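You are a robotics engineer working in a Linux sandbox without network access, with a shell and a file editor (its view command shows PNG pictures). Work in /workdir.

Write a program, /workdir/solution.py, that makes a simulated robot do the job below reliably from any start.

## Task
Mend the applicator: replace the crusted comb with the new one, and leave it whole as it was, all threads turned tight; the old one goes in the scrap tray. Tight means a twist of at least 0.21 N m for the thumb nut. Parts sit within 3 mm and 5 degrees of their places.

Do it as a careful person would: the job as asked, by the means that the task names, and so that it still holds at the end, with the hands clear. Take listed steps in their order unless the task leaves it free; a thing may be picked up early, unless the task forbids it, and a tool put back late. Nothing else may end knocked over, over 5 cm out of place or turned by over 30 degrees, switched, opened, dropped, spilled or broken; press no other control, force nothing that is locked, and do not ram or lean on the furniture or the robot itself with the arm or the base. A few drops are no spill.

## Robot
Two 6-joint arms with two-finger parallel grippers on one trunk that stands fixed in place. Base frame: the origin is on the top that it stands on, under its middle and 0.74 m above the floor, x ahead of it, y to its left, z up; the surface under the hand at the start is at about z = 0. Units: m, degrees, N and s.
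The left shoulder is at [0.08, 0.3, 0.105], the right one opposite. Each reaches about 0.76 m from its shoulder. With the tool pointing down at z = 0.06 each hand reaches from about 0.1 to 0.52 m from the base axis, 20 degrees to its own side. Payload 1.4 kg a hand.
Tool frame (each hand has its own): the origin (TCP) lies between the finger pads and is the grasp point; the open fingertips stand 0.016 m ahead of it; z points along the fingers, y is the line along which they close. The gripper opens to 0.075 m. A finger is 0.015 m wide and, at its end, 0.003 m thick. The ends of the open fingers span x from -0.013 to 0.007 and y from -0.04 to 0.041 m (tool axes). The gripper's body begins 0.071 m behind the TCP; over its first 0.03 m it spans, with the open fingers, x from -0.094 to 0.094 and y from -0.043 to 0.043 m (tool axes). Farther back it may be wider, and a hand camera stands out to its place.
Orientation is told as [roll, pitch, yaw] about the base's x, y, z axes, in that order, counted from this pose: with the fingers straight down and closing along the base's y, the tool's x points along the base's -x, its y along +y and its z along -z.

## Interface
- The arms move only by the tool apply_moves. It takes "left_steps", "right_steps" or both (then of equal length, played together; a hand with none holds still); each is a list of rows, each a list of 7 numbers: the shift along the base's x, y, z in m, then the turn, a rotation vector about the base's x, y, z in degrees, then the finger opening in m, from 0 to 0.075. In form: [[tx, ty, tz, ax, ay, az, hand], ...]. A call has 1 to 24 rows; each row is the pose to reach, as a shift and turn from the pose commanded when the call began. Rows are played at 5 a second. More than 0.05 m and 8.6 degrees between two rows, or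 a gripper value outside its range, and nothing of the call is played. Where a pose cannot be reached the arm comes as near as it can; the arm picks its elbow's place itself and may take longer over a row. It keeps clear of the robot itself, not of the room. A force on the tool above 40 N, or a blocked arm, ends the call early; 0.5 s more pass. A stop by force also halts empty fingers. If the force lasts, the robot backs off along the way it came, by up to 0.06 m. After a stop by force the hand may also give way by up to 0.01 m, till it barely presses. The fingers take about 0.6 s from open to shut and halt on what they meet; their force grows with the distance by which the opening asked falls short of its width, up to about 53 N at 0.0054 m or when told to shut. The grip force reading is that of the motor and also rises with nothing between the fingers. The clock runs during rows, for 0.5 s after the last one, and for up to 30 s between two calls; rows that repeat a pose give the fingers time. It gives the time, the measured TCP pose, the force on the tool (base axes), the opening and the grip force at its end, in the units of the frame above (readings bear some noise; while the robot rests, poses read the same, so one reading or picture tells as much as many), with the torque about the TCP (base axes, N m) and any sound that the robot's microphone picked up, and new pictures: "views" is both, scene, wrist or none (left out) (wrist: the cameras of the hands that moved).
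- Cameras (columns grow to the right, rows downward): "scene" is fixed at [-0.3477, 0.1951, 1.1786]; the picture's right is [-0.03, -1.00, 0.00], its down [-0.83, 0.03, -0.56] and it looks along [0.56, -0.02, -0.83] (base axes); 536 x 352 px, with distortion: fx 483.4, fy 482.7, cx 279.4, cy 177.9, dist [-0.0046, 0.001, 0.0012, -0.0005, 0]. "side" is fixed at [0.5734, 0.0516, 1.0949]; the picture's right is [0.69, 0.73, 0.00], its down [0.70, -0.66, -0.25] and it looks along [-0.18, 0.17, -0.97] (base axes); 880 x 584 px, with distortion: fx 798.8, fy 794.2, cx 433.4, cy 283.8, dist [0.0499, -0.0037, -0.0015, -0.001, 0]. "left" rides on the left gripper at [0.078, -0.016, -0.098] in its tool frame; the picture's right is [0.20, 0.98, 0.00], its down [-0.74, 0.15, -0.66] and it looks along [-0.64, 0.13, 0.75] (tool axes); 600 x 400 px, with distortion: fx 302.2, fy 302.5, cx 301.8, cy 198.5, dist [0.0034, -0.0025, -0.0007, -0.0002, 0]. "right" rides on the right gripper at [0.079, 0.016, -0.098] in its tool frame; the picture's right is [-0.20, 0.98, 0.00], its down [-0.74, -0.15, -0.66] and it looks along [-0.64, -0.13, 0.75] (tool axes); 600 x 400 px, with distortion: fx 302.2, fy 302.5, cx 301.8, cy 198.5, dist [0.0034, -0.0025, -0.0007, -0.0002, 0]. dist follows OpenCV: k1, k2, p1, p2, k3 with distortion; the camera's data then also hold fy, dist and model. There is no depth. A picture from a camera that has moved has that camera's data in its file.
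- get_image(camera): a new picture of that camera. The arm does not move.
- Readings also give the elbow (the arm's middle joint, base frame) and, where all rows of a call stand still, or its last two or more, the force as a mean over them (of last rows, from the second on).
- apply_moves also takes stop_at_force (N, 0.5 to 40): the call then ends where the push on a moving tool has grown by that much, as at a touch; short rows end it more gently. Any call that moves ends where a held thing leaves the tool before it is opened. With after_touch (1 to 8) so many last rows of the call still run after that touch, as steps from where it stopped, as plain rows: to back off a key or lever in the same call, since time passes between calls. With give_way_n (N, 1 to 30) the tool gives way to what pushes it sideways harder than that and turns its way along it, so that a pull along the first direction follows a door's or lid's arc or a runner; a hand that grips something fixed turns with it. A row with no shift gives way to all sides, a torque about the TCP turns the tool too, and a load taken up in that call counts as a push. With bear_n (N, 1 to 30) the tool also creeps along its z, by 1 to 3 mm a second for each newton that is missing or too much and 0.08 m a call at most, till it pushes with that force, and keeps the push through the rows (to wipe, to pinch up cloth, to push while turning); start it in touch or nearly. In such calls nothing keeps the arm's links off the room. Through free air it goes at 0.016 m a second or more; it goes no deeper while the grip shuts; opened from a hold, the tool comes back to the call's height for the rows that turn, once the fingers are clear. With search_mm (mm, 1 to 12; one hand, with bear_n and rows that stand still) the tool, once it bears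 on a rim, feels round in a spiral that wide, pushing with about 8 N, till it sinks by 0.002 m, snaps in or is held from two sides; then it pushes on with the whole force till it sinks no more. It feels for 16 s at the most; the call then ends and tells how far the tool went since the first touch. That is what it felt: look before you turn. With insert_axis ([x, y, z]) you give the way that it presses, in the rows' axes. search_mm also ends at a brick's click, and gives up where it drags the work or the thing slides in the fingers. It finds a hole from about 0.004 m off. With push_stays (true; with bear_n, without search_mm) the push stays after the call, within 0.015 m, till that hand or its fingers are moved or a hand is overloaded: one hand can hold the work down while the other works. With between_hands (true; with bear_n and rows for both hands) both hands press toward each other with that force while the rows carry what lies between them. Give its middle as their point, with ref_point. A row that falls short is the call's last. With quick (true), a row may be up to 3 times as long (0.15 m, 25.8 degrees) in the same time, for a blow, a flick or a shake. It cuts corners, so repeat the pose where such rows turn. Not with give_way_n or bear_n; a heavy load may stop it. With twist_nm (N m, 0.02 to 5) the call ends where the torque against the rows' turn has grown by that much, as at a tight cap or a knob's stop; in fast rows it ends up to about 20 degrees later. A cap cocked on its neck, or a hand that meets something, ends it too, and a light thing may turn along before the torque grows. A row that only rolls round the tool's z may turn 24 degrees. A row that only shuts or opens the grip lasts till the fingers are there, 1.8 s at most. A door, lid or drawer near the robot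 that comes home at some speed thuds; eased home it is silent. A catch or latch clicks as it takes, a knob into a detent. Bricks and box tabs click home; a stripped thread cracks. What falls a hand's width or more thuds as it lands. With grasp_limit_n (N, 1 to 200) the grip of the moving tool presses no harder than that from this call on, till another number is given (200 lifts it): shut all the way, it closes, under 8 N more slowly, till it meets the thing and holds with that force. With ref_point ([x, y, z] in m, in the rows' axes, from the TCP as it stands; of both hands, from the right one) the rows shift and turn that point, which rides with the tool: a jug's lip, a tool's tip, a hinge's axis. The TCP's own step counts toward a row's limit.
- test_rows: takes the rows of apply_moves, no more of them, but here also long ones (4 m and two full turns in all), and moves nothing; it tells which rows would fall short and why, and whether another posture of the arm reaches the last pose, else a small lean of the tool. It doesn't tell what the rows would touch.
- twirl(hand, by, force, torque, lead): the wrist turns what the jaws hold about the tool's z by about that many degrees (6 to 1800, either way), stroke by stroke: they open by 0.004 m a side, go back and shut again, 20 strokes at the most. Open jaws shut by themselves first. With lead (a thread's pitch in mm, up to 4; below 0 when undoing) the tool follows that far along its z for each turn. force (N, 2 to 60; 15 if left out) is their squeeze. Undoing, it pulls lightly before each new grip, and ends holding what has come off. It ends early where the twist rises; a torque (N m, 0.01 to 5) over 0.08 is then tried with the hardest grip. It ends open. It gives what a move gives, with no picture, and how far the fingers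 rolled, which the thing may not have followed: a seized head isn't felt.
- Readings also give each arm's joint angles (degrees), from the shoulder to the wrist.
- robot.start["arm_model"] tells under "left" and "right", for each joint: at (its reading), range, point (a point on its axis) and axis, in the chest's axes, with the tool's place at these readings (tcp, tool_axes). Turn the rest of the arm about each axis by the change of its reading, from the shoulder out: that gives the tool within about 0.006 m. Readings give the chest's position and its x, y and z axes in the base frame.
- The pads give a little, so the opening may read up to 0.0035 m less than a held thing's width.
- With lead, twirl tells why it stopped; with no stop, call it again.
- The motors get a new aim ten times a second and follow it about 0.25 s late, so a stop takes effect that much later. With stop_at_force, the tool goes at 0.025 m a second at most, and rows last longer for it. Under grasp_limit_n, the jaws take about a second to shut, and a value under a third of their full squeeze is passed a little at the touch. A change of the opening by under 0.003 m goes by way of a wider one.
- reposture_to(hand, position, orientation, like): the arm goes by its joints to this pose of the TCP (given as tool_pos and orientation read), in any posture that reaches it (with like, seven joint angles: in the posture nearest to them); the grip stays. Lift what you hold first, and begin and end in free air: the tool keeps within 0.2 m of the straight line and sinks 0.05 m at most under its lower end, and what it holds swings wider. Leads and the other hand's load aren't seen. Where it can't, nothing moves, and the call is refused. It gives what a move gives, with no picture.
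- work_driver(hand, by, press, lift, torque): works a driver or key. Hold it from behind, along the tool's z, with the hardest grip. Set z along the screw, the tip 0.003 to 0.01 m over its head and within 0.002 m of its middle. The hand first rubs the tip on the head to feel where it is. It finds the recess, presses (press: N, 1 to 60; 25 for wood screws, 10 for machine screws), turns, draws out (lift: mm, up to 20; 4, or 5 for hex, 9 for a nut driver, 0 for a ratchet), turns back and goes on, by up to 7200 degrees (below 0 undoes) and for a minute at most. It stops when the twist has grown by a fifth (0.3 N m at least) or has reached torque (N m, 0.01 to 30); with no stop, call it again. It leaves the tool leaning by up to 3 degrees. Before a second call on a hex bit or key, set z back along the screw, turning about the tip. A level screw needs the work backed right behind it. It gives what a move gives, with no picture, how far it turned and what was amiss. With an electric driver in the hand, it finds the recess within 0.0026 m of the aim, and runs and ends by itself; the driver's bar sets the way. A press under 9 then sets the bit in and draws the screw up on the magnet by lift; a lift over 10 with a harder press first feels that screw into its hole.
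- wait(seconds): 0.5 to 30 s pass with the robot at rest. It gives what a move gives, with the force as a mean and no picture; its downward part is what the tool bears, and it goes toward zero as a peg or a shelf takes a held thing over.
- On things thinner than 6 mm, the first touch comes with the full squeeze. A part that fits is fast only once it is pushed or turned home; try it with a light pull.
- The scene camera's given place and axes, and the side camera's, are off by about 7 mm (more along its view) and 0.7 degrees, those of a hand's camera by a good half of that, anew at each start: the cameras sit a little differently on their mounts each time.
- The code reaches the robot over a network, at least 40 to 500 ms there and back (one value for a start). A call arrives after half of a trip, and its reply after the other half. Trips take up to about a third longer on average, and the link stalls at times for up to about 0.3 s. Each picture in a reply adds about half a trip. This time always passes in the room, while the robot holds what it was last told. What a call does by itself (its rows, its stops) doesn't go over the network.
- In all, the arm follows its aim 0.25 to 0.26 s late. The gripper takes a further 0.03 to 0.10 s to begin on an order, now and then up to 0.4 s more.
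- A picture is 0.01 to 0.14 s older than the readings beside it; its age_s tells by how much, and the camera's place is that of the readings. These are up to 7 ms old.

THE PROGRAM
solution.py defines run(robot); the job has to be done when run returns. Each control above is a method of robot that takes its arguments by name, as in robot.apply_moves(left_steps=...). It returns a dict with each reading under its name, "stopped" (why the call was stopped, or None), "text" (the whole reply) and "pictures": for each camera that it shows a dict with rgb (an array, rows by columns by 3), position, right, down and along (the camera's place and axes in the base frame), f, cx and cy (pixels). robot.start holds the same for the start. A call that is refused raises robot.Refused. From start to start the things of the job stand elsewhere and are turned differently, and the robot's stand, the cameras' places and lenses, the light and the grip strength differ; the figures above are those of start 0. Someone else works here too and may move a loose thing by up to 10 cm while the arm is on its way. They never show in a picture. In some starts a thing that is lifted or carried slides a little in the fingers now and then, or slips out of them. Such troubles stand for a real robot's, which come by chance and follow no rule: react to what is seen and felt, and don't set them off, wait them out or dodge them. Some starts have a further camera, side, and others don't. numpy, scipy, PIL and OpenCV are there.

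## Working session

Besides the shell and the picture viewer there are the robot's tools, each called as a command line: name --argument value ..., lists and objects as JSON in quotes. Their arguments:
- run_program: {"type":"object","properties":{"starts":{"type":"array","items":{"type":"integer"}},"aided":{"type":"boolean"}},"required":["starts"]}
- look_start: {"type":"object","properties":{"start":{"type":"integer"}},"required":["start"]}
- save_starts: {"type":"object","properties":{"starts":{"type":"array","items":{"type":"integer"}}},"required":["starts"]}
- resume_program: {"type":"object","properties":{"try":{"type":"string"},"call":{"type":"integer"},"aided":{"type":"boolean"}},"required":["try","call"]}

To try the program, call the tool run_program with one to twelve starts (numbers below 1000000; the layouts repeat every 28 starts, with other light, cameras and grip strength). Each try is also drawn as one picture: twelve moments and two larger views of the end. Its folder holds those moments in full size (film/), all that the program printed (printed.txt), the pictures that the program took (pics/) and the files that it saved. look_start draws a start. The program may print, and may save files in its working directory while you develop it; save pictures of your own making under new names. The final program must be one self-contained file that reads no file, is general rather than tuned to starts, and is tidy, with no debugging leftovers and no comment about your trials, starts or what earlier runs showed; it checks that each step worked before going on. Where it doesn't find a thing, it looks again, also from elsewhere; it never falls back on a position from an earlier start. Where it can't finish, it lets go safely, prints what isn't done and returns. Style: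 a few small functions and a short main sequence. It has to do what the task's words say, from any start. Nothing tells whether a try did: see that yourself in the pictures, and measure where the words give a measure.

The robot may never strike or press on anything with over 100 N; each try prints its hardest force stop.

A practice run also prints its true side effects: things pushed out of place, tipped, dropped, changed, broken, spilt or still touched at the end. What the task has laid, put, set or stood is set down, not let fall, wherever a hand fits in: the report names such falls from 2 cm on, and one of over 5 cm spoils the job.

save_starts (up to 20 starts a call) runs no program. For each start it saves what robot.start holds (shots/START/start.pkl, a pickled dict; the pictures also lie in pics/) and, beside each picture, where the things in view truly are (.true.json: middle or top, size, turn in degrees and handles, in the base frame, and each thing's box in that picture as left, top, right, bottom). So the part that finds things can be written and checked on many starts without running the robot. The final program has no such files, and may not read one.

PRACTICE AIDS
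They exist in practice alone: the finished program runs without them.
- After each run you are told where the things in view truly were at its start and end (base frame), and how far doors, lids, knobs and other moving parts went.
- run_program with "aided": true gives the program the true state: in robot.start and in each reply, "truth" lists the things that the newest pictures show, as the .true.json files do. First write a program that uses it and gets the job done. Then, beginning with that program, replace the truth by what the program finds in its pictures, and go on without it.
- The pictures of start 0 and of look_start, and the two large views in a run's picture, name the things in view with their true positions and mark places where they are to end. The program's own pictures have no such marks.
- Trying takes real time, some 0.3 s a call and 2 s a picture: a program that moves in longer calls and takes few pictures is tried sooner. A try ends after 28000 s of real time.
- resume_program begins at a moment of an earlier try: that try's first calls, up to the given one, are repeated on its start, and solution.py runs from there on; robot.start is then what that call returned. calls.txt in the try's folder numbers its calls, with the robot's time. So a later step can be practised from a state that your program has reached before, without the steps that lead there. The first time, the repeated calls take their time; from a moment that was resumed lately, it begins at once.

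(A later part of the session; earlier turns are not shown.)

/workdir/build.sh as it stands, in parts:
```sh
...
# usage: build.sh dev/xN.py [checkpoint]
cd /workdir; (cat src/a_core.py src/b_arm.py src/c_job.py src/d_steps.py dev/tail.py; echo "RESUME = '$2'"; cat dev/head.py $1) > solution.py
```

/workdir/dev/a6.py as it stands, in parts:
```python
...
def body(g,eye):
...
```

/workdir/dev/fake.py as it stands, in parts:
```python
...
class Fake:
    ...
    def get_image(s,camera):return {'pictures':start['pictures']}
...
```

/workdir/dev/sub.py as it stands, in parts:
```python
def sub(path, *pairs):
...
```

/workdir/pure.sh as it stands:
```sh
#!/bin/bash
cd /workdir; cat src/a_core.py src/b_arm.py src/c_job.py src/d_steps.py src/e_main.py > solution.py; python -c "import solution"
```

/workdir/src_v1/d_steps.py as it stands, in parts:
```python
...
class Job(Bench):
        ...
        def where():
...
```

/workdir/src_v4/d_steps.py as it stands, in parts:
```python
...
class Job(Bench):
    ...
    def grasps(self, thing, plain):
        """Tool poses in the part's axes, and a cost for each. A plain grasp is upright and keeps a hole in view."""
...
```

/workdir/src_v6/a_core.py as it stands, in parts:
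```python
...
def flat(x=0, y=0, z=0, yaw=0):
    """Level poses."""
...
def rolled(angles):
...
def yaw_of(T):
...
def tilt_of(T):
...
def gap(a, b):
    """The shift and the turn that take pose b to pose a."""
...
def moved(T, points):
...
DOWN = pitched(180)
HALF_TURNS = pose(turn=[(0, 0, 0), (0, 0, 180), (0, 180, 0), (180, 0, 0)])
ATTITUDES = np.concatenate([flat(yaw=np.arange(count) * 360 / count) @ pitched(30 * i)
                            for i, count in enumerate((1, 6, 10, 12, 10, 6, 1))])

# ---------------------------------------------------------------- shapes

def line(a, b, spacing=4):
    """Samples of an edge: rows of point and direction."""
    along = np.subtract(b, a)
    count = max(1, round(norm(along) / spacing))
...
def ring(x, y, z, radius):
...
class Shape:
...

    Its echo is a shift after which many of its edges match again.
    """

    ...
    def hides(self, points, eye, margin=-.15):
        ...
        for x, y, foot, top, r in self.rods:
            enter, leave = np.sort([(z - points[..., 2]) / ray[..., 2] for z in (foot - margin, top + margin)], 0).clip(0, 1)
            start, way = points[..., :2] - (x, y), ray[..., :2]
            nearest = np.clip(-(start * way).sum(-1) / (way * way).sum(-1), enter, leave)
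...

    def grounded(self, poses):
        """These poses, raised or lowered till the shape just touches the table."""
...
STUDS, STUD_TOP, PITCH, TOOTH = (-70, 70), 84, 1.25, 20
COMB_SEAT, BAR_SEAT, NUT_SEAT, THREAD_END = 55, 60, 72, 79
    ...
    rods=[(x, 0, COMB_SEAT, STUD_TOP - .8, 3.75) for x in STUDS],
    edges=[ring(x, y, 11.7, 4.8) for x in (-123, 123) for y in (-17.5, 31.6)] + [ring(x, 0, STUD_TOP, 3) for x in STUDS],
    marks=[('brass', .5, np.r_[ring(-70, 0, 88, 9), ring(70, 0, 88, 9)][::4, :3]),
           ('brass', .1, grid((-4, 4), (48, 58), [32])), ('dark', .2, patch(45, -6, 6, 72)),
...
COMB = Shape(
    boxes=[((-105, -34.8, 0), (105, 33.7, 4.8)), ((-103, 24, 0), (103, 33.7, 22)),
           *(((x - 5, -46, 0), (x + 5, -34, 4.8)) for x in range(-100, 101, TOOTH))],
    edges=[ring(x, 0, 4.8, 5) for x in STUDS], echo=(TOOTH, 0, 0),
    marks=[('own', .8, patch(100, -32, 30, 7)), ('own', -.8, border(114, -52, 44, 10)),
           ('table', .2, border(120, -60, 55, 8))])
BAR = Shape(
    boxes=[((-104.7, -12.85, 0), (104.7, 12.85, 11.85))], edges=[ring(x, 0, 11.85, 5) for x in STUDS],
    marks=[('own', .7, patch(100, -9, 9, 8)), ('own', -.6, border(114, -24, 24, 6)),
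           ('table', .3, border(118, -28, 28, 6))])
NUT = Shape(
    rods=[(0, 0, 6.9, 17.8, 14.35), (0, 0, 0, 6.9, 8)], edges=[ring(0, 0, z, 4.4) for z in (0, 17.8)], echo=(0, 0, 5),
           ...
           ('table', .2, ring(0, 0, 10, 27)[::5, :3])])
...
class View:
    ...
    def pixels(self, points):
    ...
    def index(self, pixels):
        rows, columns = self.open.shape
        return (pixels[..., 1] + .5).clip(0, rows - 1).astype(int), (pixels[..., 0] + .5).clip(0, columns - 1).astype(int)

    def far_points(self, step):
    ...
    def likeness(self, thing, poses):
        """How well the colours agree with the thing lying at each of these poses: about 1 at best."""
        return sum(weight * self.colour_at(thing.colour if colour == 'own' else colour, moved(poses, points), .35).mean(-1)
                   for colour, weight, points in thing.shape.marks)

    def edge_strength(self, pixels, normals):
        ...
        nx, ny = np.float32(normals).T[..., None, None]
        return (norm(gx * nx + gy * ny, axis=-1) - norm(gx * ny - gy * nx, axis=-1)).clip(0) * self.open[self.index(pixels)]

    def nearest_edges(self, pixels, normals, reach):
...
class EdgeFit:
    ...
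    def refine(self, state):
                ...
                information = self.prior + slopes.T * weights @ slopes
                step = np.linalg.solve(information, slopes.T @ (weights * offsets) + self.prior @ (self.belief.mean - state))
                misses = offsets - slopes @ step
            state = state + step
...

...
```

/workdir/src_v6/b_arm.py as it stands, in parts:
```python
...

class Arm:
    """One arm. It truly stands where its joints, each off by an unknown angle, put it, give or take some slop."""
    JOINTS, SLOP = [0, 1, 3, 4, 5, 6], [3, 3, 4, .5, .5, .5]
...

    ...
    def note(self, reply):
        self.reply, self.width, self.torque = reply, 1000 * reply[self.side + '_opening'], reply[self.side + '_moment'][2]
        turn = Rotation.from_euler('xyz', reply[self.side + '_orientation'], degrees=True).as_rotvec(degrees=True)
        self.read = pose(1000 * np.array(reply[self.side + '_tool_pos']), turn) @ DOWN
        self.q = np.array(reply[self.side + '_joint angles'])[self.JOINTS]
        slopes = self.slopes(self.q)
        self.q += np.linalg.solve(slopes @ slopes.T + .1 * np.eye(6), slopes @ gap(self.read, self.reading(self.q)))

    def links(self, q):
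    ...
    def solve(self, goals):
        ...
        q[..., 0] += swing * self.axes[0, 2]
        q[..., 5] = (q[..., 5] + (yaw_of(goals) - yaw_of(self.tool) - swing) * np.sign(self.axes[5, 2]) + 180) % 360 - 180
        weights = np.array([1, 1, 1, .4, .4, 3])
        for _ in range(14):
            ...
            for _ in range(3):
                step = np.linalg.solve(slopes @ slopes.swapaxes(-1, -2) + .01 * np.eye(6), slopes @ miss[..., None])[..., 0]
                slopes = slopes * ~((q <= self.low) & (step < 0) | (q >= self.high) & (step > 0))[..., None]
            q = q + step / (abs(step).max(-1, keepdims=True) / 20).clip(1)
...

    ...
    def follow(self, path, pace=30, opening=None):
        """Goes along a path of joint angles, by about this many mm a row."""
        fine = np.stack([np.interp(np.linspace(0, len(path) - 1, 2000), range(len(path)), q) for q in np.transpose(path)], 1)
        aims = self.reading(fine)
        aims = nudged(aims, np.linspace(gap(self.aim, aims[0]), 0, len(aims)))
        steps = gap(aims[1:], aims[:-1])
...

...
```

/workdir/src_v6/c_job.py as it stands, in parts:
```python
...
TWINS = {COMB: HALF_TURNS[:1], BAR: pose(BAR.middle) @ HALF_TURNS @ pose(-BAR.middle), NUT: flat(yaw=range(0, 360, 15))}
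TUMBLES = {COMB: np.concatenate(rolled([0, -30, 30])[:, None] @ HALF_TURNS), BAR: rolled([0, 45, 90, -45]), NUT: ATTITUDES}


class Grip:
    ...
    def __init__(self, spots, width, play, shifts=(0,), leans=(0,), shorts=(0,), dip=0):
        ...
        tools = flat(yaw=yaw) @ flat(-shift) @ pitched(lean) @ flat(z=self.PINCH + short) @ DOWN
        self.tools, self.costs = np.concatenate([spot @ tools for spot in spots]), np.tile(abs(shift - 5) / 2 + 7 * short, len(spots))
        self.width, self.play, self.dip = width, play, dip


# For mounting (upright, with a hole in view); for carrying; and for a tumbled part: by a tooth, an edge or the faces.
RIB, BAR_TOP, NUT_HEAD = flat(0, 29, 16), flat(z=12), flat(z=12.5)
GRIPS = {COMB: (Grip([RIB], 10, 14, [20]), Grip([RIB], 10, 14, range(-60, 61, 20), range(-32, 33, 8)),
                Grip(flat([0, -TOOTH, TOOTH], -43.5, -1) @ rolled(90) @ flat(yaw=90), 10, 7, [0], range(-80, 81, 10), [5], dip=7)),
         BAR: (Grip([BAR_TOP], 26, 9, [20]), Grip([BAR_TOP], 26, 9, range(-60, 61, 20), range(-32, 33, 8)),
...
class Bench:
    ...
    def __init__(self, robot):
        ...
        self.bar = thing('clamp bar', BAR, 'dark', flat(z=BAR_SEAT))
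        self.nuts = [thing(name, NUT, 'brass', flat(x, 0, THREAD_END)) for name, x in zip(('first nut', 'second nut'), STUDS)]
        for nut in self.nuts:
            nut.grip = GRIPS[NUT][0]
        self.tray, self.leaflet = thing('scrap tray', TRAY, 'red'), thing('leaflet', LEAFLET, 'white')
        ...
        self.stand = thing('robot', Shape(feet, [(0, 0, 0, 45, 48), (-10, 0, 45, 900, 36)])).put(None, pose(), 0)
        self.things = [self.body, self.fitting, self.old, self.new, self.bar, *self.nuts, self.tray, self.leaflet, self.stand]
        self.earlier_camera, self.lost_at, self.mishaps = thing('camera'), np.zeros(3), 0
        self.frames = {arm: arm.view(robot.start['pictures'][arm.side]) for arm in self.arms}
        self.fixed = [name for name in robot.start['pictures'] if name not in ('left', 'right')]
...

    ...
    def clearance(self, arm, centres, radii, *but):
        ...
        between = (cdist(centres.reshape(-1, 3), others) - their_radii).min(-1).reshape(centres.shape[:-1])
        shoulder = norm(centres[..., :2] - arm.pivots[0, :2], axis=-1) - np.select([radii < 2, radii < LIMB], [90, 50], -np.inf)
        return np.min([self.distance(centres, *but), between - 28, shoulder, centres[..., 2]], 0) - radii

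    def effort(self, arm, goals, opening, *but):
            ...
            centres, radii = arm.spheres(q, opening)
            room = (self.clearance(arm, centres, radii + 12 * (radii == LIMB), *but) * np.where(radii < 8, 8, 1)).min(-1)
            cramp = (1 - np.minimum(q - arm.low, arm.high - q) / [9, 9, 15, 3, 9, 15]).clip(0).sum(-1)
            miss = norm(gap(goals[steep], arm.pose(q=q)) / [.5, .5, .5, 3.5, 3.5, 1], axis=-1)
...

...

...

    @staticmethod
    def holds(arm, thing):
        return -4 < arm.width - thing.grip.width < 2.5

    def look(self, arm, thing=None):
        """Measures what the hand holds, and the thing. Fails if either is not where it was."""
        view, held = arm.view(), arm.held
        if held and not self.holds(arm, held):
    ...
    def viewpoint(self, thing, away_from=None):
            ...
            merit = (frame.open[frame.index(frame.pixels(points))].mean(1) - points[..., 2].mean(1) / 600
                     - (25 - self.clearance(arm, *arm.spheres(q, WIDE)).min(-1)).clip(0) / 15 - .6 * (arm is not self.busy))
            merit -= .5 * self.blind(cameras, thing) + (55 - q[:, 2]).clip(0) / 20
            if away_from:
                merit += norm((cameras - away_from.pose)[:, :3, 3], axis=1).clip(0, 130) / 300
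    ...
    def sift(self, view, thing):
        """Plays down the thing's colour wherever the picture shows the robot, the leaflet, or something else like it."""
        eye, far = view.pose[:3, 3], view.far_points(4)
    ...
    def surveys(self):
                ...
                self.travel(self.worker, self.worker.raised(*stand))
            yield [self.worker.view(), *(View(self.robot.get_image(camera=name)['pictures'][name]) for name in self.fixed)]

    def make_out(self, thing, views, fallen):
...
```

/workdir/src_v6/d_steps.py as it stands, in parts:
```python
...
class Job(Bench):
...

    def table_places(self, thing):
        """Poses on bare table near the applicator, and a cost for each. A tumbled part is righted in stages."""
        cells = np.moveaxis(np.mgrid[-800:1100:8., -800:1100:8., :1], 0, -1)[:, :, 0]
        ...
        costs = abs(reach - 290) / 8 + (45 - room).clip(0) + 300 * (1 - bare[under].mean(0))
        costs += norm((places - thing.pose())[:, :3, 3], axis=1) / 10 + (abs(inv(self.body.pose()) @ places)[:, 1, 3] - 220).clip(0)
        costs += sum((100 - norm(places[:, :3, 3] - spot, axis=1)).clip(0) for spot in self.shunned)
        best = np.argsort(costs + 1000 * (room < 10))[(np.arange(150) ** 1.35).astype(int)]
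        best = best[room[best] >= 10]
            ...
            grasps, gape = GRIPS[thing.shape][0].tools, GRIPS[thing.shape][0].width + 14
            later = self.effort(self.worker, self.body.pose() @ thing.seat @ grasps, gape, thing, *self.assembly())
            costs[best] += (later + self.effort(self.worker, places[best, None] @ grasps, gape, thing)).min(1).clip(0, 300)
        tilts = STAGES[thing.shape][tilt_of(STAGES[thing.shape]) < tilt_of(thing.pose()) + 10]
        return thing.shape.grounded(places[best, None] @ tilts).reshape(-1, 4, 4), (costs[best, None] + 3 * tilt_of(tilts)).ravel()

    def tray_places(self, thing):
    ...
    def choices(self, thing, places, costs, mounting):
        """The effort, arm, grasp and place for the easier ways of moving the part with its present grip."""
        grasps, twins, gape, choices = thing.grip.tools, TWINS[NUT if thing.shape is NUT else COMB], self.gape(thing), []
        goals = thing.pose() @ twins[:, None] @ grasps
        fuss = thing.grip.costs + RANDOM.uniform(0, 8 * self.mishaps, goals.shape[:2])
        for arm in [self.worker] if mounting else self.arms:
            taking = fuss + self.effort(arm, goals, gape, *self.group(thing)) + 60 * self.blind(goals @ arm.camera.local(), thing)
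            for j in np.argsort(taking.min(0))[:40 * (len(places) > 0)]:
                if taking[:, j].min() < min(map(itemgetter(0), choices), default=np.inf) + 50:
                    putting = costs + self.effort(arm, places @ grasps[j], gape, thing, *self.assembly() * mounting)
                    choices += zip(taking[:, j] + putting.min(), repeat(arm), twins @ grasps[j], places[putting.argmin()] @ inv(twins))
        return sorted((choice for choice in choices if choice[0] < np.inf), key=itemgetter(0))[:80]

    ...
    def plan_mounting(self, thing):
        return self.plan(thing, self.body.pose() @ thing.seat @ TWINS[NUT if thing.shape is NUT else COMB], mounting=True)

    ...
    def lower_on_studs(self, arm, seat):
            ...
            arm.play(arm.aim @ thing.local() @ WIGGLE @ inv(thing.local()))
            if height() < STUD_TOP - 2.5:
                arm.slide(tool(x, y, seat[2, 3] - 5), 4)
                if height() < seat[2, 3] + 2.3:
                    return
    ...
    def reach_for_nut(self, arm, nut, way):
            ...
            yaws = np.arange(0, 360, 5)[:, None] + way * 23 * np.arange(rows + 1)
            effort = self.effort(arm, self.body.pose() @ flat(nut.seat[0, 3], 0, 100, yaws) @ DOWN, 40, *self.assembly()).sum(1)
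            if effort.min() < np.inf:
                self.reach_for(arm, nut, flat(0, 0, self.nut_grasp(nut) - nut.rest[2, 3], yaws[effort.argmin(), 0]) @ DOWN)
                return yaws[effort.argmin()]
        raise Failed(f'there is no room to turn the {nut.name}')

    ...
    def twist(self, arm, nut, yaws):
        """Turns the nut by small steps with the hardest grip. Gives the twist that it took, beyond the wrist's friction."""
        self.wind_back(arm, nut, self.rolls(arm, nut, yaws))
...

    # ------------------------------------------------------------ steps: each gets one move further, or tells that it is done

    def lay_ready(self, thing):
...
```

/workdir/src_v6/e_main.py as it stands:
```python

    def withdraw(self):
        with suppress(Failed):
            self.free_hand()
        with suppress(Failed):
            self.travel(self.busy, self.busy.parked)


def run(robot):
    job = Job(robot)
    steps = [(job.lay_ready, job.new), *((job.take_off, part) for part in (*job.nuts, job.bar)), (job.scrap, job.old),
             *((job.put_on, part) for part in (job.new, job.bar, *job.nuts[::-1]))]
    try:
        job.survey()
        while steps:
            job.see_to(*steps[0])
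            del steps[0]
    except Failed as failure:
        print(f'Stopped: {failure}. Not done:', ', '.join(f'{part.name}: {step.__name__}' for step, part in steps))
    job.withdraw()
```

```bash
cd /workdir && cp tmp/fake0/log.txt tmp/base0.txt && cp tmp/fake5/log.txt tmp/base5.txt && python - <<'E'
exec(open('dev/sub.py').read())
sub('src/a_core.py',
("""            enter, leave = np.sort([(z - points[..., 2]) / ray[..., 2] for z in (foot - margin, top + margin)], 0).clip(0, 1)
""","""            ends = [(z - points[..., 2]) / ray[..., 2] for z in (foot - margin, top + margin)]
            enter, leave = np.sort(ends, 0).clip(0, 1)
"""),
("""    edges=[ring(x, y, 11.7, 4.8) for x in (-123, 123) for y in (-17.5, 31.6)] + [ring(x, 0, STUD_TOP, 3) for x in STUDS],
""","""    edges=[*(ring(x, y, 11.7, 4.8) for x in (-123, 123) for y in (-17.5, 31.6)),
           *(ring(x, 0, STUD_TOP, 3) for x in STUDS)],
"""),
("""        rows, columns = self.open.shape
        return (pixels[..., 1] + .5).clip(0, rows - 1).astype(int), (pixels[..., 0] + .5).clip(0, columns - 1).astype(int)
""","""        return tuple((pixels[..., i] + .5).clip(0, size - 1).astype(int) for i, size in zip((1, 0), self.open.shape))
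"""),
("""        return sum(weight * self.colour_at(thing.colour if colour == 'own' else colour, moved(poses, points), .35).mean(-1)
""","""        return sum(weight * self.colour_at(colour or thing.colour, moved(poses, points), .35).mean(-1)
"""),
("""        return (norm(gx * nx + gy * ny, axis=-1) - norm(gx * ny - gy * nx, axis=-1)).clip(0) * self.open[self.index(pixels)]
""","""        across, along = norm(gx * nx + gy * ny, axis=-1), norm(gx * ny - gy * nx, axis=-1)
        return (across - along).clip(0) * self.open[self.index(pixels)]
"""),
("""                step = np.linalg.solve(information, slopes.T @ (weights * offsets) + self.prior @ (self.belief.mean - state))
""","""                pull = slopes.T @ (weights * offsets) + self.prior @ (self.belief.mean - state)
                step = np.linalg.solve(information, pull)
"""),
("""    Its echo is a shift after which many of its edges match again.
""","""    A mark is a colour (OWN: that of the thing), how much it counts for or against, and the points that show it.
    The echo is a shift after which many of the edges match again.
"""),
("""# ---------------------------------------------------------------- shapes
""","""# ---------------------------------------------------------------- shapes

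OWN = None

"""))
s=open('src/a_core.py').read().replace("('own',","(OWN,"); open('src/a_core.py','w').write(s)
sub('src/b_arm.py',
("""        self.reply, self.width, self.torque = reply, 1000 * reply[self.side + '_opening'], reply[self.side + '_moment'][2]
""","""        self.reply = reply
        self.width, self.torque = 1000 * reply[self.side + '_opening'], reply[self.side + '_moment'][2]
"""),
("""        q[..., 5] = (q[..., 5] + (yaw_of(goals) - yaw_of(self.tool) - swing) * np.sign(self.axes[5, 2]) + 180) % 360 - 180
""","""        q[..., 5] += (yaw_of(goals) - yaw_of(self.tool) - swing) * np.sign(self.axes[5, 2])
        q[..., 5] = (q[..., 5] + 180) % 360 - 180
"""),
("""                step = np.linalg.solve(slopes @ slopes.swapaxes(-1, -2) + .01 * np.eye(6), slopes @ miss[..., None])[..., 0]
""","""                step = damped_step(slopes, miss, .01)
"""),
("""        slopes = self.slopes(self.q)
        self.q += np.linalg.solve(slopes @ slopes.T + .1 * np.eye(6), slopes @ gap(self.read, self.reading(self.q)))
""","""        self.q += damped_step(self.slopes(self.q), gap(self.read, self.reading(self.q)), .1)
"""),
("""class Arm:
""","""def damped_step(slopes, miss, damping):
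    \"\"\"The change of the joint angles that best makes up for a miss.\"\"\"
    return np.linalg.solve(slopes @ slopes.swapaxes(-1, -2) + damping * np.eye(6), slopes @ miss[..., None])[..., 0]


class Arm:
"""),
("""        fine = np.stack([np.interp(np.linspace(0, len(path) - 1, 2000), range(len(path)), q) for q in np.transpose(path)], 1)
        aims = self.reading(fine)
""","""        fine = np.linspace(0, len(path) - 1, 2000)
        aims = self.reading(np.stack([np.interp(fine, range(len(path)), q) for q in np.transpose(path)], 1))
"""))
sub('src/c_job.py',
("""TUMBLES = {COMB: np.concatenate(rolled([0, -30, 30])[:, None] @ HALF_TURNS), BAR: rolled([0, 45, 90, -45]), NUT: ATTITUDES}
""","""TUMBLES = {COMB: np.concatenate(rolled([0, -30, 30])[:, None] @ HALF_TURNS),
           BAR: rolled([0, 45, 90, -45]), NUT: ATTITUDES}
"""),
("""        self.tools, self.costs = np.concatenate([spot @ tools for spot in spots]), np.tile(abs(shift - 5) / 2 + 7 * short, len(spots))
""","""        self.tools = np.concatenate([spot @ tools for spot in spots])
        self.costs = np.tile(abs(shift - 5) / 2 + 7 * short, len(spots))
"""),
("""RIB, BAR_TOP, NUT_HEAD = flat(0, 29, 16), flat(z=12), flat(z=12.5)
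""","""RIB, BAR_TOP, NUT_HEAD = flat(0, 29, 16), flat(z=12), flat(z=12.5)
TEETH = flat([0, -TOOTH, TOOTH], -43.5, -1) @ rolled(90) @ flat(yaw=90)
"""),
("Grip(flat([0, -TOOTH, TOOTH], -43.5, -1) @ rolled(90) @ flat(yaw=90), 10, 7,","Grip(TEETH, 10, 7,"),
("""flat(x, 0, THREAD_END)) for name, x in zip(('first nut', 'second nut'), STUDS)]
""","""flat(x, 0, THREAD_END))
                     for name, x in zip(('first nut', 'second nut'), STUDS)]
"""),
("""self.bar, *self.nuts, self.tray, self.leaflet, self.stand]
""","""self.bar, *self.nuts,
                       self.tray, self.leaflet, self.stand]
"""),
("""        shoulder = norm(centres[..., :2] - arm.pivots[0, :2], axis=-1) - np.select([radii < 2, radii < LIMB], [90, 50], -np.inf)
""","""        berth = np.select([radii < 2, radii < LIMB], [90, 50], -np.inf)
        shoulder = norm(centres[..., :2] - arm.pivots[0, :2], axis=-1) - berth
"""),
("""            room = (self.clearance(arm, centres, radii + 12 * (radii == LIMB), *but) * np.where(radii < 8, 8, 1)).min(-1)
""","""            rooms = self.clearance(arm, centres, radii + 12 * (radii == LIMB), *but)
            room = (rooms * np.where(radii < 8, 8, 1)).min(-1)
"""),
("""                     - (25 - self.clearance(arm, *arm.spheres(q, WIDE)).min(-1)).clip(0) / 15 - .6 * (arm is not self.busy))
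            merit -= .5 * self.blind(cameras, thing) + (55 - q[:, 2]).clip(0) / 20
""","""                     - (25 - self.clearance(arm, *arm.spheres(q, WIDE)).min(-1)).clip(0) / 15)
            merit -= .6 * (arm is not self.busy) + .5 * self.blind(cameras, thing) + (55 - q[:, 2]).clip(0) / 20
"""),
("""wherever the picture shows the robot, the leaflet, or something else like it.""","""wherever the picture shows the robot, the leaflet, or a like thing."""),
("""            yield [self.worker.view(), *(View(self.robot.get_image(camera=name)['pictures'][name]) for name in self.fixed)]
""","""            pictures = (self.robot.get_image(camera=name)['pictures'][name] for name in self.fixed)
            yield [self.worker.view(), *map(View, pictures)]
"""),
("thing.colour if colour == 'own' else colour","colour or thing.colour"))
sub('src/d_steps.py',
("""        costs += norm((places - thing.pose())[:, :3, 3], axis=1) / 10 + (abs(inv(self.body.pose()) @ places)[:, 1, 3] - 220).clip(0)
""","""        costs += norm((places - thing.pose())[:, :3, 3], axis=1) / 10
        costs += (abs(inv(self.body.pose()) @ places)[:, 1, 3] - 220).clip(0)
"""),
("""            later = self.effort(self.worker, self.body.pose() @ thing.seat @ grasps, gape, thing, *self.assembly())
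            costs[best] += (later + self.effort(self.worker, places[best, None] @ grasps, gape, thing)).min(1).clip(0, 300)
""","""            taking = self.effort(self.worker, places[best, None] @ grasps, gape, thing)
            mounting = self.effort(self.worker, self.body.pose() @ thing.seat @ grasps, gape, thing, *self.assembly())
            costs[best] += (taking + mounting).min(1).clip(0, 300)
"""),
("""        return thing.shape.grounded(places[best, None] @ tilts).reshape(-1, 4, 4), (costs[best, None] + 3 * tilt_of(tilts)).ravel()
""","""        places, costs = thing.shape.grounded(places[best, None] @ tilts), costs[best, None] + 3 * tilt_of(tilts)
        return places.reshape(-1, 4, 4), costs.ravel()
"""),
("""        grasps, twins, gape, choices = thing.grip.tools, TWINS[NUT if thing.shape is NUT else COMB], self.gape(thing), []
        goals = thing.pose() @ twins[:, None] @ grasps
""","""        grasps, spins, gape, choices = thing.grip.tools, self.spins(thing), self.gape(thing), []
        goals = thing.pose() @ spins[:, None] @ grasps
"""),
("""            taking = fuss + self.effort(arm, goals, gape, *self.group(thing)) + 60 * self.blind(goals @ arm.camera.local(), thing)
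""","""            taking = fuss + self.effort(arm, goals, gape, *self.group(thing))
            taking += 60 * self.blind(goals @ arm.camera.local(), thing)
"""),
("""                    choices += zip(taking[:, j] + putting.min(), repeat(arm), twins @ grasps[j], places[putting.argmin()] @ inv(twins))
""","""                    place = places[putting.argmin()]
                    choices += zip(taking[:, j] + putting.min(), repeat(arm), spins @ grasps[j], place @ inv(spins))
"""),
("thing.seat @ TWINS[NUT if thing.shape is NUT else COMB], mounting=True)","thing.seat @ self.spins(thing), mounting=True)"),
("""    def table_places(self, thing):
""","""    @staticmethod
    def spins(thing):
        \"\"\"The turns about its own axis that do not matter: any for a nut, none for the other parts.\"\"\"
        return TWINS[NUT] if thing.shape is NUT else pose()[None]

    def table_places(self, thing):
"""),
("""            effort = self.effort(arm, self.body.pose() @ flat(nut.seat[0, 3], 0, 100, yaws) @ DOWN, 40, *self.assembly()).sum(1)
            if effort.min() < np.inf:
                self.reach_for(arm, nut, flat(0, 0, self.nut_grasp(nut) - nut.rest[2, 3], yaws[effort.argmin(), 0]) @ DOWN)
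                return yaws[effort.argmin()]
""","""            tools = self.body.pose() @ flat(nut.seat[0, 3], 0, 100, yaws) @ DOWN
            effort = self.effort(arm, tools, 40, *self.assembly()).sum(1)
            if effort.min() < np.inf:
                yaws = yaws[effort.argmin()]
                self.reach_for(arm, nut, flat(0, 0, self.nut_grasp(nut) - nut.rest[2, 3], yaws[0]) @ DOWN)
                return yaws
"""),
("""Turns the nut by small steps with the hardest grip. Gives the twist that it took, beyond the wrist's friction.""","""Turns the nut by small steps with the hardest grip. Gives the twist on it, less the wrist's friction."""),
("""    # ------------------------------------------------------------ steps: each gets one move further, or tells that it is done
""","""    # ------------------------------------------------------------ steps: each goes on a bit, or tells that it is done
"""),
("if height() < STUD_TOP - 2.5:","if height() < STUD_TOP - 2:"),
("if height() < seat[2, 3] + 2.3:","if height() < seat[2, 3] + 3:"))
open('src/e_main.py','w').write('''
    def withdraw(self):
        """Lets go, and takes the hand out of the way."""
        for _ in range(3):
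            with suppress(Failed):
                self.free_hand()
                return self.travel(self.busy, self.busy.parked)


def run(robot):
    job = Job(robot)
    steps = [(job.lay_ready, job.new),
             *((job.take_off, part) for part in (*job.nuts, job.bar)),
             (job.scrap, job.old),
             *((job.put_on, part) for part in (job.new, job.bar, *job.nuts[::-1]))]
    try:
        job.survey()
        while steps:
            job.see_to(*steps[0])
            del steps[0]
    except Failed as failure:
        undone = (f"{step.__name__.replace('_', ' ')} the {part.name}" for step, part in steps)
        print(f"Stopped: {failure}. Not done: {', '.join(undone)}.")
    finally:
        job.withdraw()
''')
E
awk 'length>120 {print FILENAME":"FNR": "$0}' src/*.py; grep -n "'own'" src/*.py dev/tail.py dev/head.py dev/fake.py; ./build.sh dev/x2.py; bash dev/fakes.sh 0 5; for s in 0 5; do diff <(sed 's/ [0-9.]*s$//' tmp/base$s.txt) <(sed 's/ [0-9.]*s$//' tmp/fake$s/log.txt) | wc -l; wc -l tmp/base$s.txt; done
```

```text
18 s 383 MB start 0: set_downs 4 right 0 
23 s 368 MB start 5: set_downs 5 right 12 
0
247 tmp/base0.txt
0
265 tmp/base5.txt
```

```bash
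cd /workdir && python - <<'E'
exec(open('dev/sub.py').read())
sub('src/e_main.py',("""                return self.travel(self.busy, self.busy.parked)
""","""                break
        with suppress(Failed):
            self.travel(self.busy, self.busy.parked)
"""))
E
./pure.sh; tail -32 solution.py; python -m pyflakes solution.py 2>&1 | head
```

```text
        seat = inv(self.body.pose()) @ seat
        self.reach_for(arm, thing, grasp)
        self.take(arm, thing)
        self.lower_on_studs(arm, seat)
        self.release(arm, self.body, thing.seat, THREADED if thing.shape is NUT else SEATED)

    def withdraw(self):
        """Lets go, and takes the hand out of the way."""
        for _ in range(3):
            with suppress(Failed):
                self.free_hand()
                break
        with suppress(Failed):
            self.travel(self.busy, self.busy.parked)


def run(robot):
    job = Job(robot)
    steps = [(job.lay_ready, job.new),
             *((job.take_off, part) for part in (*job.nuts, job.bar)),
             (job.scrap, job.old),
             *((job.put_on, part) for part in (job.new, job.bar, *job.nuts[::-1]))]
    try:
        job.survey()
        while steps:
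            job.see_to(*steps[0])
            del steps[0]
    except Failed as failure:
        undone = (f"{step.__name__.replace('_', ' ')} the {part.name}" for step, part in steps)
        print(f"Stopped: {failure}. Not done: {', '.join(undone)}.")
    finally:
        job.withdraw()
python3.13: No module named pyflakes
```

run_program --starts '[175,176,177,178,179,180,181,182,183,184]'

```text
start 175: the program ran to its end; ended at 677 s after 476 calls; force stops 0; side effects: none; picture: runs/044_start175/film.png
truly, at the start (base frame, m): new comb middle [0.227, -0.117, 0.011], turned 150.0 degrees; clamp bar middle [0.32, 0.2, 0.066], turned -90.0 degrees; thumb nut middle [0.32, 0.27, 0.081], turned -90.0 degrees; thumb nut middle [0.32, 0.13, 0.081], turned -90.0 degrees; crusted comb middle [0.314, 0.2, 0.066], turned -90.0 degrees; comb scrap top [0.305, 0.52, 0.004], turned -90.0 degrees; scrap tray middle [0.305, 0.52, 0.015], turned -90.0 degrees; applicator leaflet middle [0.61, 0.104, 0.133], turned -83.0 degrees; duct tape middle [0.67, -0.3, 0.024], turned -90.0 degrees
truly, at the end (base frame, m): new comb middle [0.315, 0.201, 0.066], turned -90.0 degrees; clamp bar middle [0.321, 0.2, 0.066], turned -90.0 degrees; thumb nut middle [0.32, 0.27, 0.081], turned -54.0 degrees; thumb nut middle [0.32, 0.13, 0.081], turned -16.0 degrees; crusted comb middle [0.307, 0.52, 0.015], turned 90.0 degrees; comb scrap top [0.305, 0.52, 0.004], turned -90.0 degrees; scrap tray middle [0.305, 0.52, 0.015], turned -90.0 degrees; duct tape middle [0.67, -0.3, 0.024], turned -90.0 degrees; applicator leaflet middle [0.61, 0.104, 0.133], turned -83.0 degrees

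start 176: the program ran to its end; ended at 733 s after 481 calls; force stops 0; side effects: none; picture: runs/044_start176/film.png
truly, at the start (base frame, m): new comb middle [0.231, 0.019, 0.011], turned -22.0 degrees; clamp bar middle [0.27, 0.25, 0.066], turned -90.0 degrees; thumb nut middle [0.27, 0.32, 0.081], turned -90.0 degrees; thumb nut middle [0.27, 0.18, 0.081], turned -90.0 degrees; crusted comb middle [0.264, 0.25, 0.066], turned -90.0 degrees; comb scrap top [0.255, 0.57, 0.004], turned -90.0 degrees; applicator leaflet middle [0.564, 0.244, 0.133], turned -95.0 degrees; duct tape middle [0.62, -0.25, 0.024], turned -90.0 degrees; scrap tray middle [0.255, 0.57, 0.015], turned -90.0 degrees
truly, at the end (base frame, m): new comb middle [0.265, 0.251, 0.066], turned -90.0 degrees; clamp bar middle [0.271, 0.251, 0.066], turned -90.0 degrees; thumb nut middle [0.27, 0.32, 0.081], turned -73.0 degrees; thumb nut middle [0.27, 0.18, 0.081], turned 86.0 degrees; crusted comb middle [0.262, 0.57, 0.015], turned -89.0 degrees; comb scrap top [0.255, 0.57, 0.004], turned -90.0 degrees; duct tape middle [0.62, -0.25, 0.024], turned -90.0 degrees; scrap tray middle [0.255, 0.57, 0.015], turned -90.0 degrees; applicator leaflet middle [0.564, 0.244, 0.133], turned -95.0 degrees

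start 177: the program ran to its end; ended at 706 s after 484 calls; force stops 0; side effects: none; picture: runs/044_start177/film.png
truly, at the start (base frame, m): new comb middle [0.208, -0.03, 0.011], turned 23.0 degrees; clamp bar middle [0.27, 0.25, 0.066], turned -90.0 degrees; thumb nut middle [0.27, 0.32, 0.081], turned -90.0 degrees; thumb nut middle [0.27, 0.18, 0.081], turned -90.0 degrees; crusted comb middle [0.264, 0.25, 0.066], turned -90.0 degrees; comb scrap top [0.255, 0.57, 0.004], turned -90.0 degrees; applicator leaflet middle [0.544, 0.246, 0.133], turned -99.0 degrees; duct tape middle [0.62, -0.25, 0.024], turned -90.0 degrees; scrap tray middle [0.255, 0.57, 0.015], turned -90.0 degrees
truly, at the end (base frame, m): new comb middle [0.264, 0.25, 0.066], turned -90.0 degrees; clamp bar middle [0.271, 0.25, 0.066], turned -90.0 degrees; thumb nut middle [0.27, 0.32, 0.081], turned -66.0 degrees; thumb nut middle [0.27, 0.18, 0.081], turned -23.0 degrees; crusted comb middle [0.264, 0.571, 0.015], turned 90.0 degrees; comb scrap top [0.255, 0.57, 0.004], turned -90.0 degrees; duct tape middle [0.62, -0.25, 0.024], turned -90.0 degrees; scrap tray middle [0.255, 0.57, 0.015], turned -90.0 degrees; applicator leaflet middle [0.544, 0.246, 0.133], turned -99.0 degrees

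start 178: the program ran to its end; ended at 712 s after 499 calls; force stops 0; side effects: none; picture: runs/044_start178/film.png
truly, at the start (base frame, m): new comb middle [0.172, 0.17, 0.011], turned 70.0 degrees; clamp bar middle [0.368, 0.127, 0.066], turned -135.0 degrees; thumb nut middle [0.417, 0.177, 0.081], turned -135.0 degrees; thumb nut middle [0.318, 0.078, 0.081], turned -135.0 degrees; crusted comb middle [0.363, 0.132, 0.066], turned -135.0 degrees; comb scrap top [0.583, 0.364, 0.004], turned -135.0 degrees; duct tape middle [0.262, -0.474, 0.024], turned -135.0 degrees; scrap tray middle [0.583, 0.364, 0.015], turned -135.0 degrees; applicator leaflet middle [0.527, -0.132, 0.133], turned -135.0 degrees
truly, at the end (base frame, m): new comb middle [0.364, 0.131, 0.066], turned -135.0 degrees; clamp bar middle [0.368, 0.127, 0.066], turned -135.0 degrees; thumb nut middle [0.417, 0.177, 0.081], turned -92.0 degrees; thumb nut middle [0.318, 0.078, 0.081], turned -47.0 degrees; crusted comb middle [0.59, 0.366, 0.015], turned -135.0 degrees; comb scrap top [0.583, 0.364, 0.004], turned -135.0 degrees; duct tape middle [0.262, -0.474, 0.024], turned -135.0 degrees; applicator leaflet middle [0.527, -0.132, 0.133], turned -135.0 degrees; scrap tray middle [0.583, 0.364, 0.015], turned -135.0 degrees

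start 179: the program ran to its end; ended at 818 s after 494 calls; force stops 0; side effects: none; picture: runs/044_start179/film.png
truly, at the start (base frame, m): new comb middle [0.211, -0.128, 0.011], turned 156.0 degrees; clamp bar middle [0.27, 0.15, 0.066], turned -90.0 degrees; thumb nut middle [0.27, 0.22, 0.081], turned -90.0 degrees; thumb nut middle [0.27, 0.08, 0.081], turned -90.0 degrees; crusted comb middle [0.264, 0.15, 0.066], turned -90.0 degrees; comb scrap top [0.255, 0.47, 0.004], turned -90.0 degrees; applicator leaflet middle [0.568, 0.163, 0.133], turned -89.0 degrees; duct tape middle [0.62, -0.35, 0.024], turned -90.0 degrees; scrap tray middle [0.255, 0.47, 0.015], turned -90.0 degrees; work gloves middle [0.609, 0.598, 0.013], turned -98.0 degrees
truly, at the end (base frame, m): new comb middle [0.265, 0.151, 0.066], turned -90.0 degrees; clamp bar middle [0.271, 0.15, 0.066], turned -90.0 degrees; thumb nut middle [0.27, 0.22, 0.081], turned -13.0 degrees; thumb nut middle [0.27, 0.08, 0.081], turned 49.0 degrees; crusted comb middle [0.253, 0.471, 0.015], turned 90.0 degrees; comb scrap top [0.255, 0.47, 0.004], turned -90.0 degrees; scrap tray middle [0.255, 0.47, 0.015], turned -90.0 degrees; duct tape middle [0.62, -0.35, 0.024], turned -90.0 degrees

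start 180: the program ran to its end; ended at 845 s after 523 calls; force stops 0; side effects: none; picture: runs/044_start180/film.png
truly, at the start (base frame, m): new comb middle [0.245, -0.115, 0.011], turned 157.0 degrees; clamp bar middle [0.27, 0.15, 0.066], turned -90.0 degrees; thumb nut middle [0.27, 0.22, 0.081], turned -90.0 degrees; thumb nut middle [0.27, 0.08, 0.081], turned -90.0 degrees; crusted comb middle [0.264, 0.15, 0.066], turned -90.0 degrees; comb scrap top [0.255, 0.47, 0.004], turned -90.0 degrees; applicator leaflet middle [0.579, 0.171, 0.133], turned -91.0 degrees; duct tape middle [0.62, -0.35, 0.024], turned -90.0 degrees; scrap tray middle [0.255, 0.47, 0.015], turned -90.0 degrees; work gloves middle [0.609, 0.598, 0.013], turned -98.0 degrees
truly, at the end (base frame, m): new comb middle [0.265, 0.15, 0.066], turned -90.0 degrees; clamp bar middle [0.27, 0.149, 0.066], turned -90.0 degrees; thumb nut middle [0.27, 0.22, 0.081], turned -11.0 degrees; thumb nut middle [0.27, 0.08, 0.081], turned 59.0 degrees; crusted comb middle [0.266, 0.469, 0.015], turned 91.0 degrees; comb scrap top [0.255, 0.47, 0.004], turned -90.0 degrees; scrap tray middle [0.255, 0.47, 0.015], turned -90.0 degrees; duct tape middle [0.62, -0.35, 0.024], turned -90.0 degrees

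start 181: the program ran to its end; ended at 795 s after 513 calls; force stops 0; side effects: none; picture: runs/044_start181/film.png
truly, at the start (base frame, m): new comb middle [0.21, -0.151, 0.011], turned 110.0 degrees; clamp bar middle [0.32, 0.2, 0.066], turned -90.0 degrees; thumb nut middle [0.32, 0.27, 0.081], turned -90.0 degrees; thumb nut middle [0.32, 0.13, 0.081], turned -90.0 degrees; crusted comb middle [0.314, 0.2, 0.066], turned -90.0 degrees; comb scrap top [0.305, 0.52, 0.004], turned -90.0 degrees; applicator leaflet middle [0.578, 0.103, 0.133], turned -107.0 degrees; scrap tray middle [0.305, 0.52, 0.015], turned -90.0 degrees; duct tape middle [0.67, -0.3, 0.024], turned -90.0 degrees
truly, at the end (base frame, m): new comb middle [0.315, 0.199, 0.066], turned -90.0 degrees; clamp bar middle [0.321, 0.2, 0.066], turned -90.0 degrees; thumb nut middle [0.32, 0.27, 0.081], turned -100.0 degrees; thumb nut middle [0.32, 0.13, 0.081], turned -44.0 degrees; crusted comb middle [0.309, 0.521, 0.015], turned 91.0 degrees; comb scrap top [0.305, 0.52, 0.004], turned -90.0 degrees; scrap tray middle [0.305, 0.52, 0.015], turned -90.0 degrees; duct tape middle [0.67, -0.3, 0.024], turned -90.0 degrees; applicator leaflet middle [0.578, 0.103, 0.133], turned -107.0 degrees

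start 182: the program ran to its end; ended at 1169 s after 580 calls; force stops 0; side effects: none; picture: runs/044_start182/film.png
truly, at the start (base frame, m): new comb middle [0.103, -0.112, 0.011], turned 61.0 degrees; clamp bar middle [0.332, 0.092, 0.066], turned -135.0 degrees; thumb nut middle [0.382, 0.141, 0.081], turned -135.0 degrees; thumb nut middle [0.283, 0.042, 0.081], turned -135.0 degrees; crusted comb middle [0.328, 0.096, 0.066], turned -135.0 degrees; comb scrap top [0.548, 0.329, 0.004], turned -135.0 degrees; scrap tray middle [0.548, 0.329, 0.015], turned -135.0 degrees; applicator leaflet middle [0.544, -0.083, 0.133], turned -141.0 degrees; duct tape middle [0.226, -0.509, 0.024], turned -135.0 degrees
truly, at the end (base frame, m): new comb middle [0.328, 0.095, 0.066], turned -135.0 degrees; clamp bar middle [0.332, 0.091, 0.066], turned -135.0 degrees; thumb nut middle [0.382, 0.141, 0.081], turned 78.0 degrees; thumb nut middle [0.283, 0.042, 0.081], turned -110.0 degrees; crusted comb middle [0.55, 0.326, 0.015], turned 45.0 degrees; comb scrap top [0.548, 0.329, 0.004], turned -135.0 degrees; duct tape middle [0.226, -0.509, 0.024], turned -135.0 degrees; scrap tray middle [0.548, 0.329, 0.015], turned -135.0 degrees

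start 183: the program ran to its end; ended at 1194 s after 637 calls; force stops 0; side effects: none; picture: runs/044_start183/film.png
truly, at the start (base frame, m): new comb middle [0.279, 0.329, 0.011], turned -143.0 degrees; clamp bar middle [0.368, 0.127, 0.066], turned -135.0 degrees; thumb nut middle [0.417, 0.177, 0.081], turned -135.0 degrees; thumb nut middle [0.318, 0.078, 0.081], turned -135.0 degrees; crusted comb middle [0.363, 0.132, 0.066], turned -135.0 degrees; comb scrap top [0.583, 0.364, 0.004], turned -135.0 degrees; duct tape middle [0.262, -0.474, 0.024], turned -135.0 degrees; scrap tray middle [0.583, 0.364, 0.015], turned -135.0 degrees; applicator leaflet middle [0.519, -0.155, 0.133], turned -138.0 degrees
truly, at the end (base frame, m): new comb middle [0.363, 0.13, 0.066], turned -135.0 degrees; clamp bar middle [0.367, 0.127, 0.066], turned -134.0 degrees; thumb nut middle [0.417, 0.177, 0.081], turned -148.0 degrees; thumb nut middle [0.318, 0.078, 0.081], turned -86.0 degrees; crusted comb middle [0.587, 0.361, 0.015], turned 45.0 degrees; comb scrap top [0.583, 0.364, 0.004], turned -135.0 degrees; duct tape middle [0.262, -0.474, 0.024], turned -135.0 degrees; applicator leaflet middle [0.519, -0.155, 0.133], turned -138.0 degrees; scrap tray middle [0.583, 0.364, 0.015], turned -135.0 degrees

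start 184: the program ran to its end; ended at 757 s after 484 calls; force stops 0; side effects: none; picture: runs/044_start184/film.png
truly, at the start (base frame, m): new comb middle [0.134, -0.115, 0.011], turned 93.0 degrees; clamp bar middle [0.32, 0.2, 0.066], turned -90.0 degrees; thumb nut middle [0.32, 0.27, 0.081], turned -90.0 degrees; thumb nut middle [0.32, 0.13, 0.081], turned -90.0 degrees; crusted comb middle [0.314, 0.2, 0.066], turned -90.0 degrees; comb scrap top [0.305, 0.52, 0.004], turned -90.0 degrees; applicator leaflet middle [0.603, 0.127, 0.133], turned -88.0 degrees; scrap tray middle [0.305, 0.52, 0.015], turned -90.0 degrees; duct tape middle [0.67, -0.3, 0.024], turned -90.0 degrees
truly, at the end (base frame, m): new comb middle [0.314, 0.199, 0.066], turned -90.0 degrees; clamp bar middle [0.32, 0.199, 0.066], turned -90.0 degrees; thumb nut middle [0.32, 0.27, 0.081], turned -61.0 degrees; thumb nut middle [0.32, 0.13, 0.081], turned -19.0 degrees; crusted comb middle [0.313, 0.521, 0.015], turned -89.0 degrees; comb scrap top [0.305, 0.52, 0.004], turned -90.0 degrees; scrap tray middle [0.305, 0.52, 0.015], turned -90.0 degrees; duct tape middle [0.67, -0.3, 0.024], turned -90.0 degrees
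```

```bash
cd /workdir; cp solution.py pure_044.py; rm -rf src_v6; cp -r src src_v6; wc -c runs/044_*/printed.txt; head -5 runs/044_start183/calls.txt | cut -c1-250; grep -il "stop\|left the" runs/044_*/calls.txt; grep -i "stop\|left the\|thud" runs/044_*/calls.txt | cut -c1-200
```

```text
0 runs/044_start175/printed.txt
0 runs/044_start176/printed.txt
0 runs/044_start177/printed.txt
0 runs/044_start178/printed.txt
0 runs/044_start179/printed.txt
0 runs/044_start180/printed.txt
0 runs/044_start181/printed.txt
0 runs/044_start182/printed.txt
0 runs/044_start183/printed.txt
0 runs/044_start184/printed.txt
0 total
1 3.2 s apply_moves
2 3.5 s get_image
3 4.0 s get_image
4 4.5 s get_image
5 8.7 s test_rows
```

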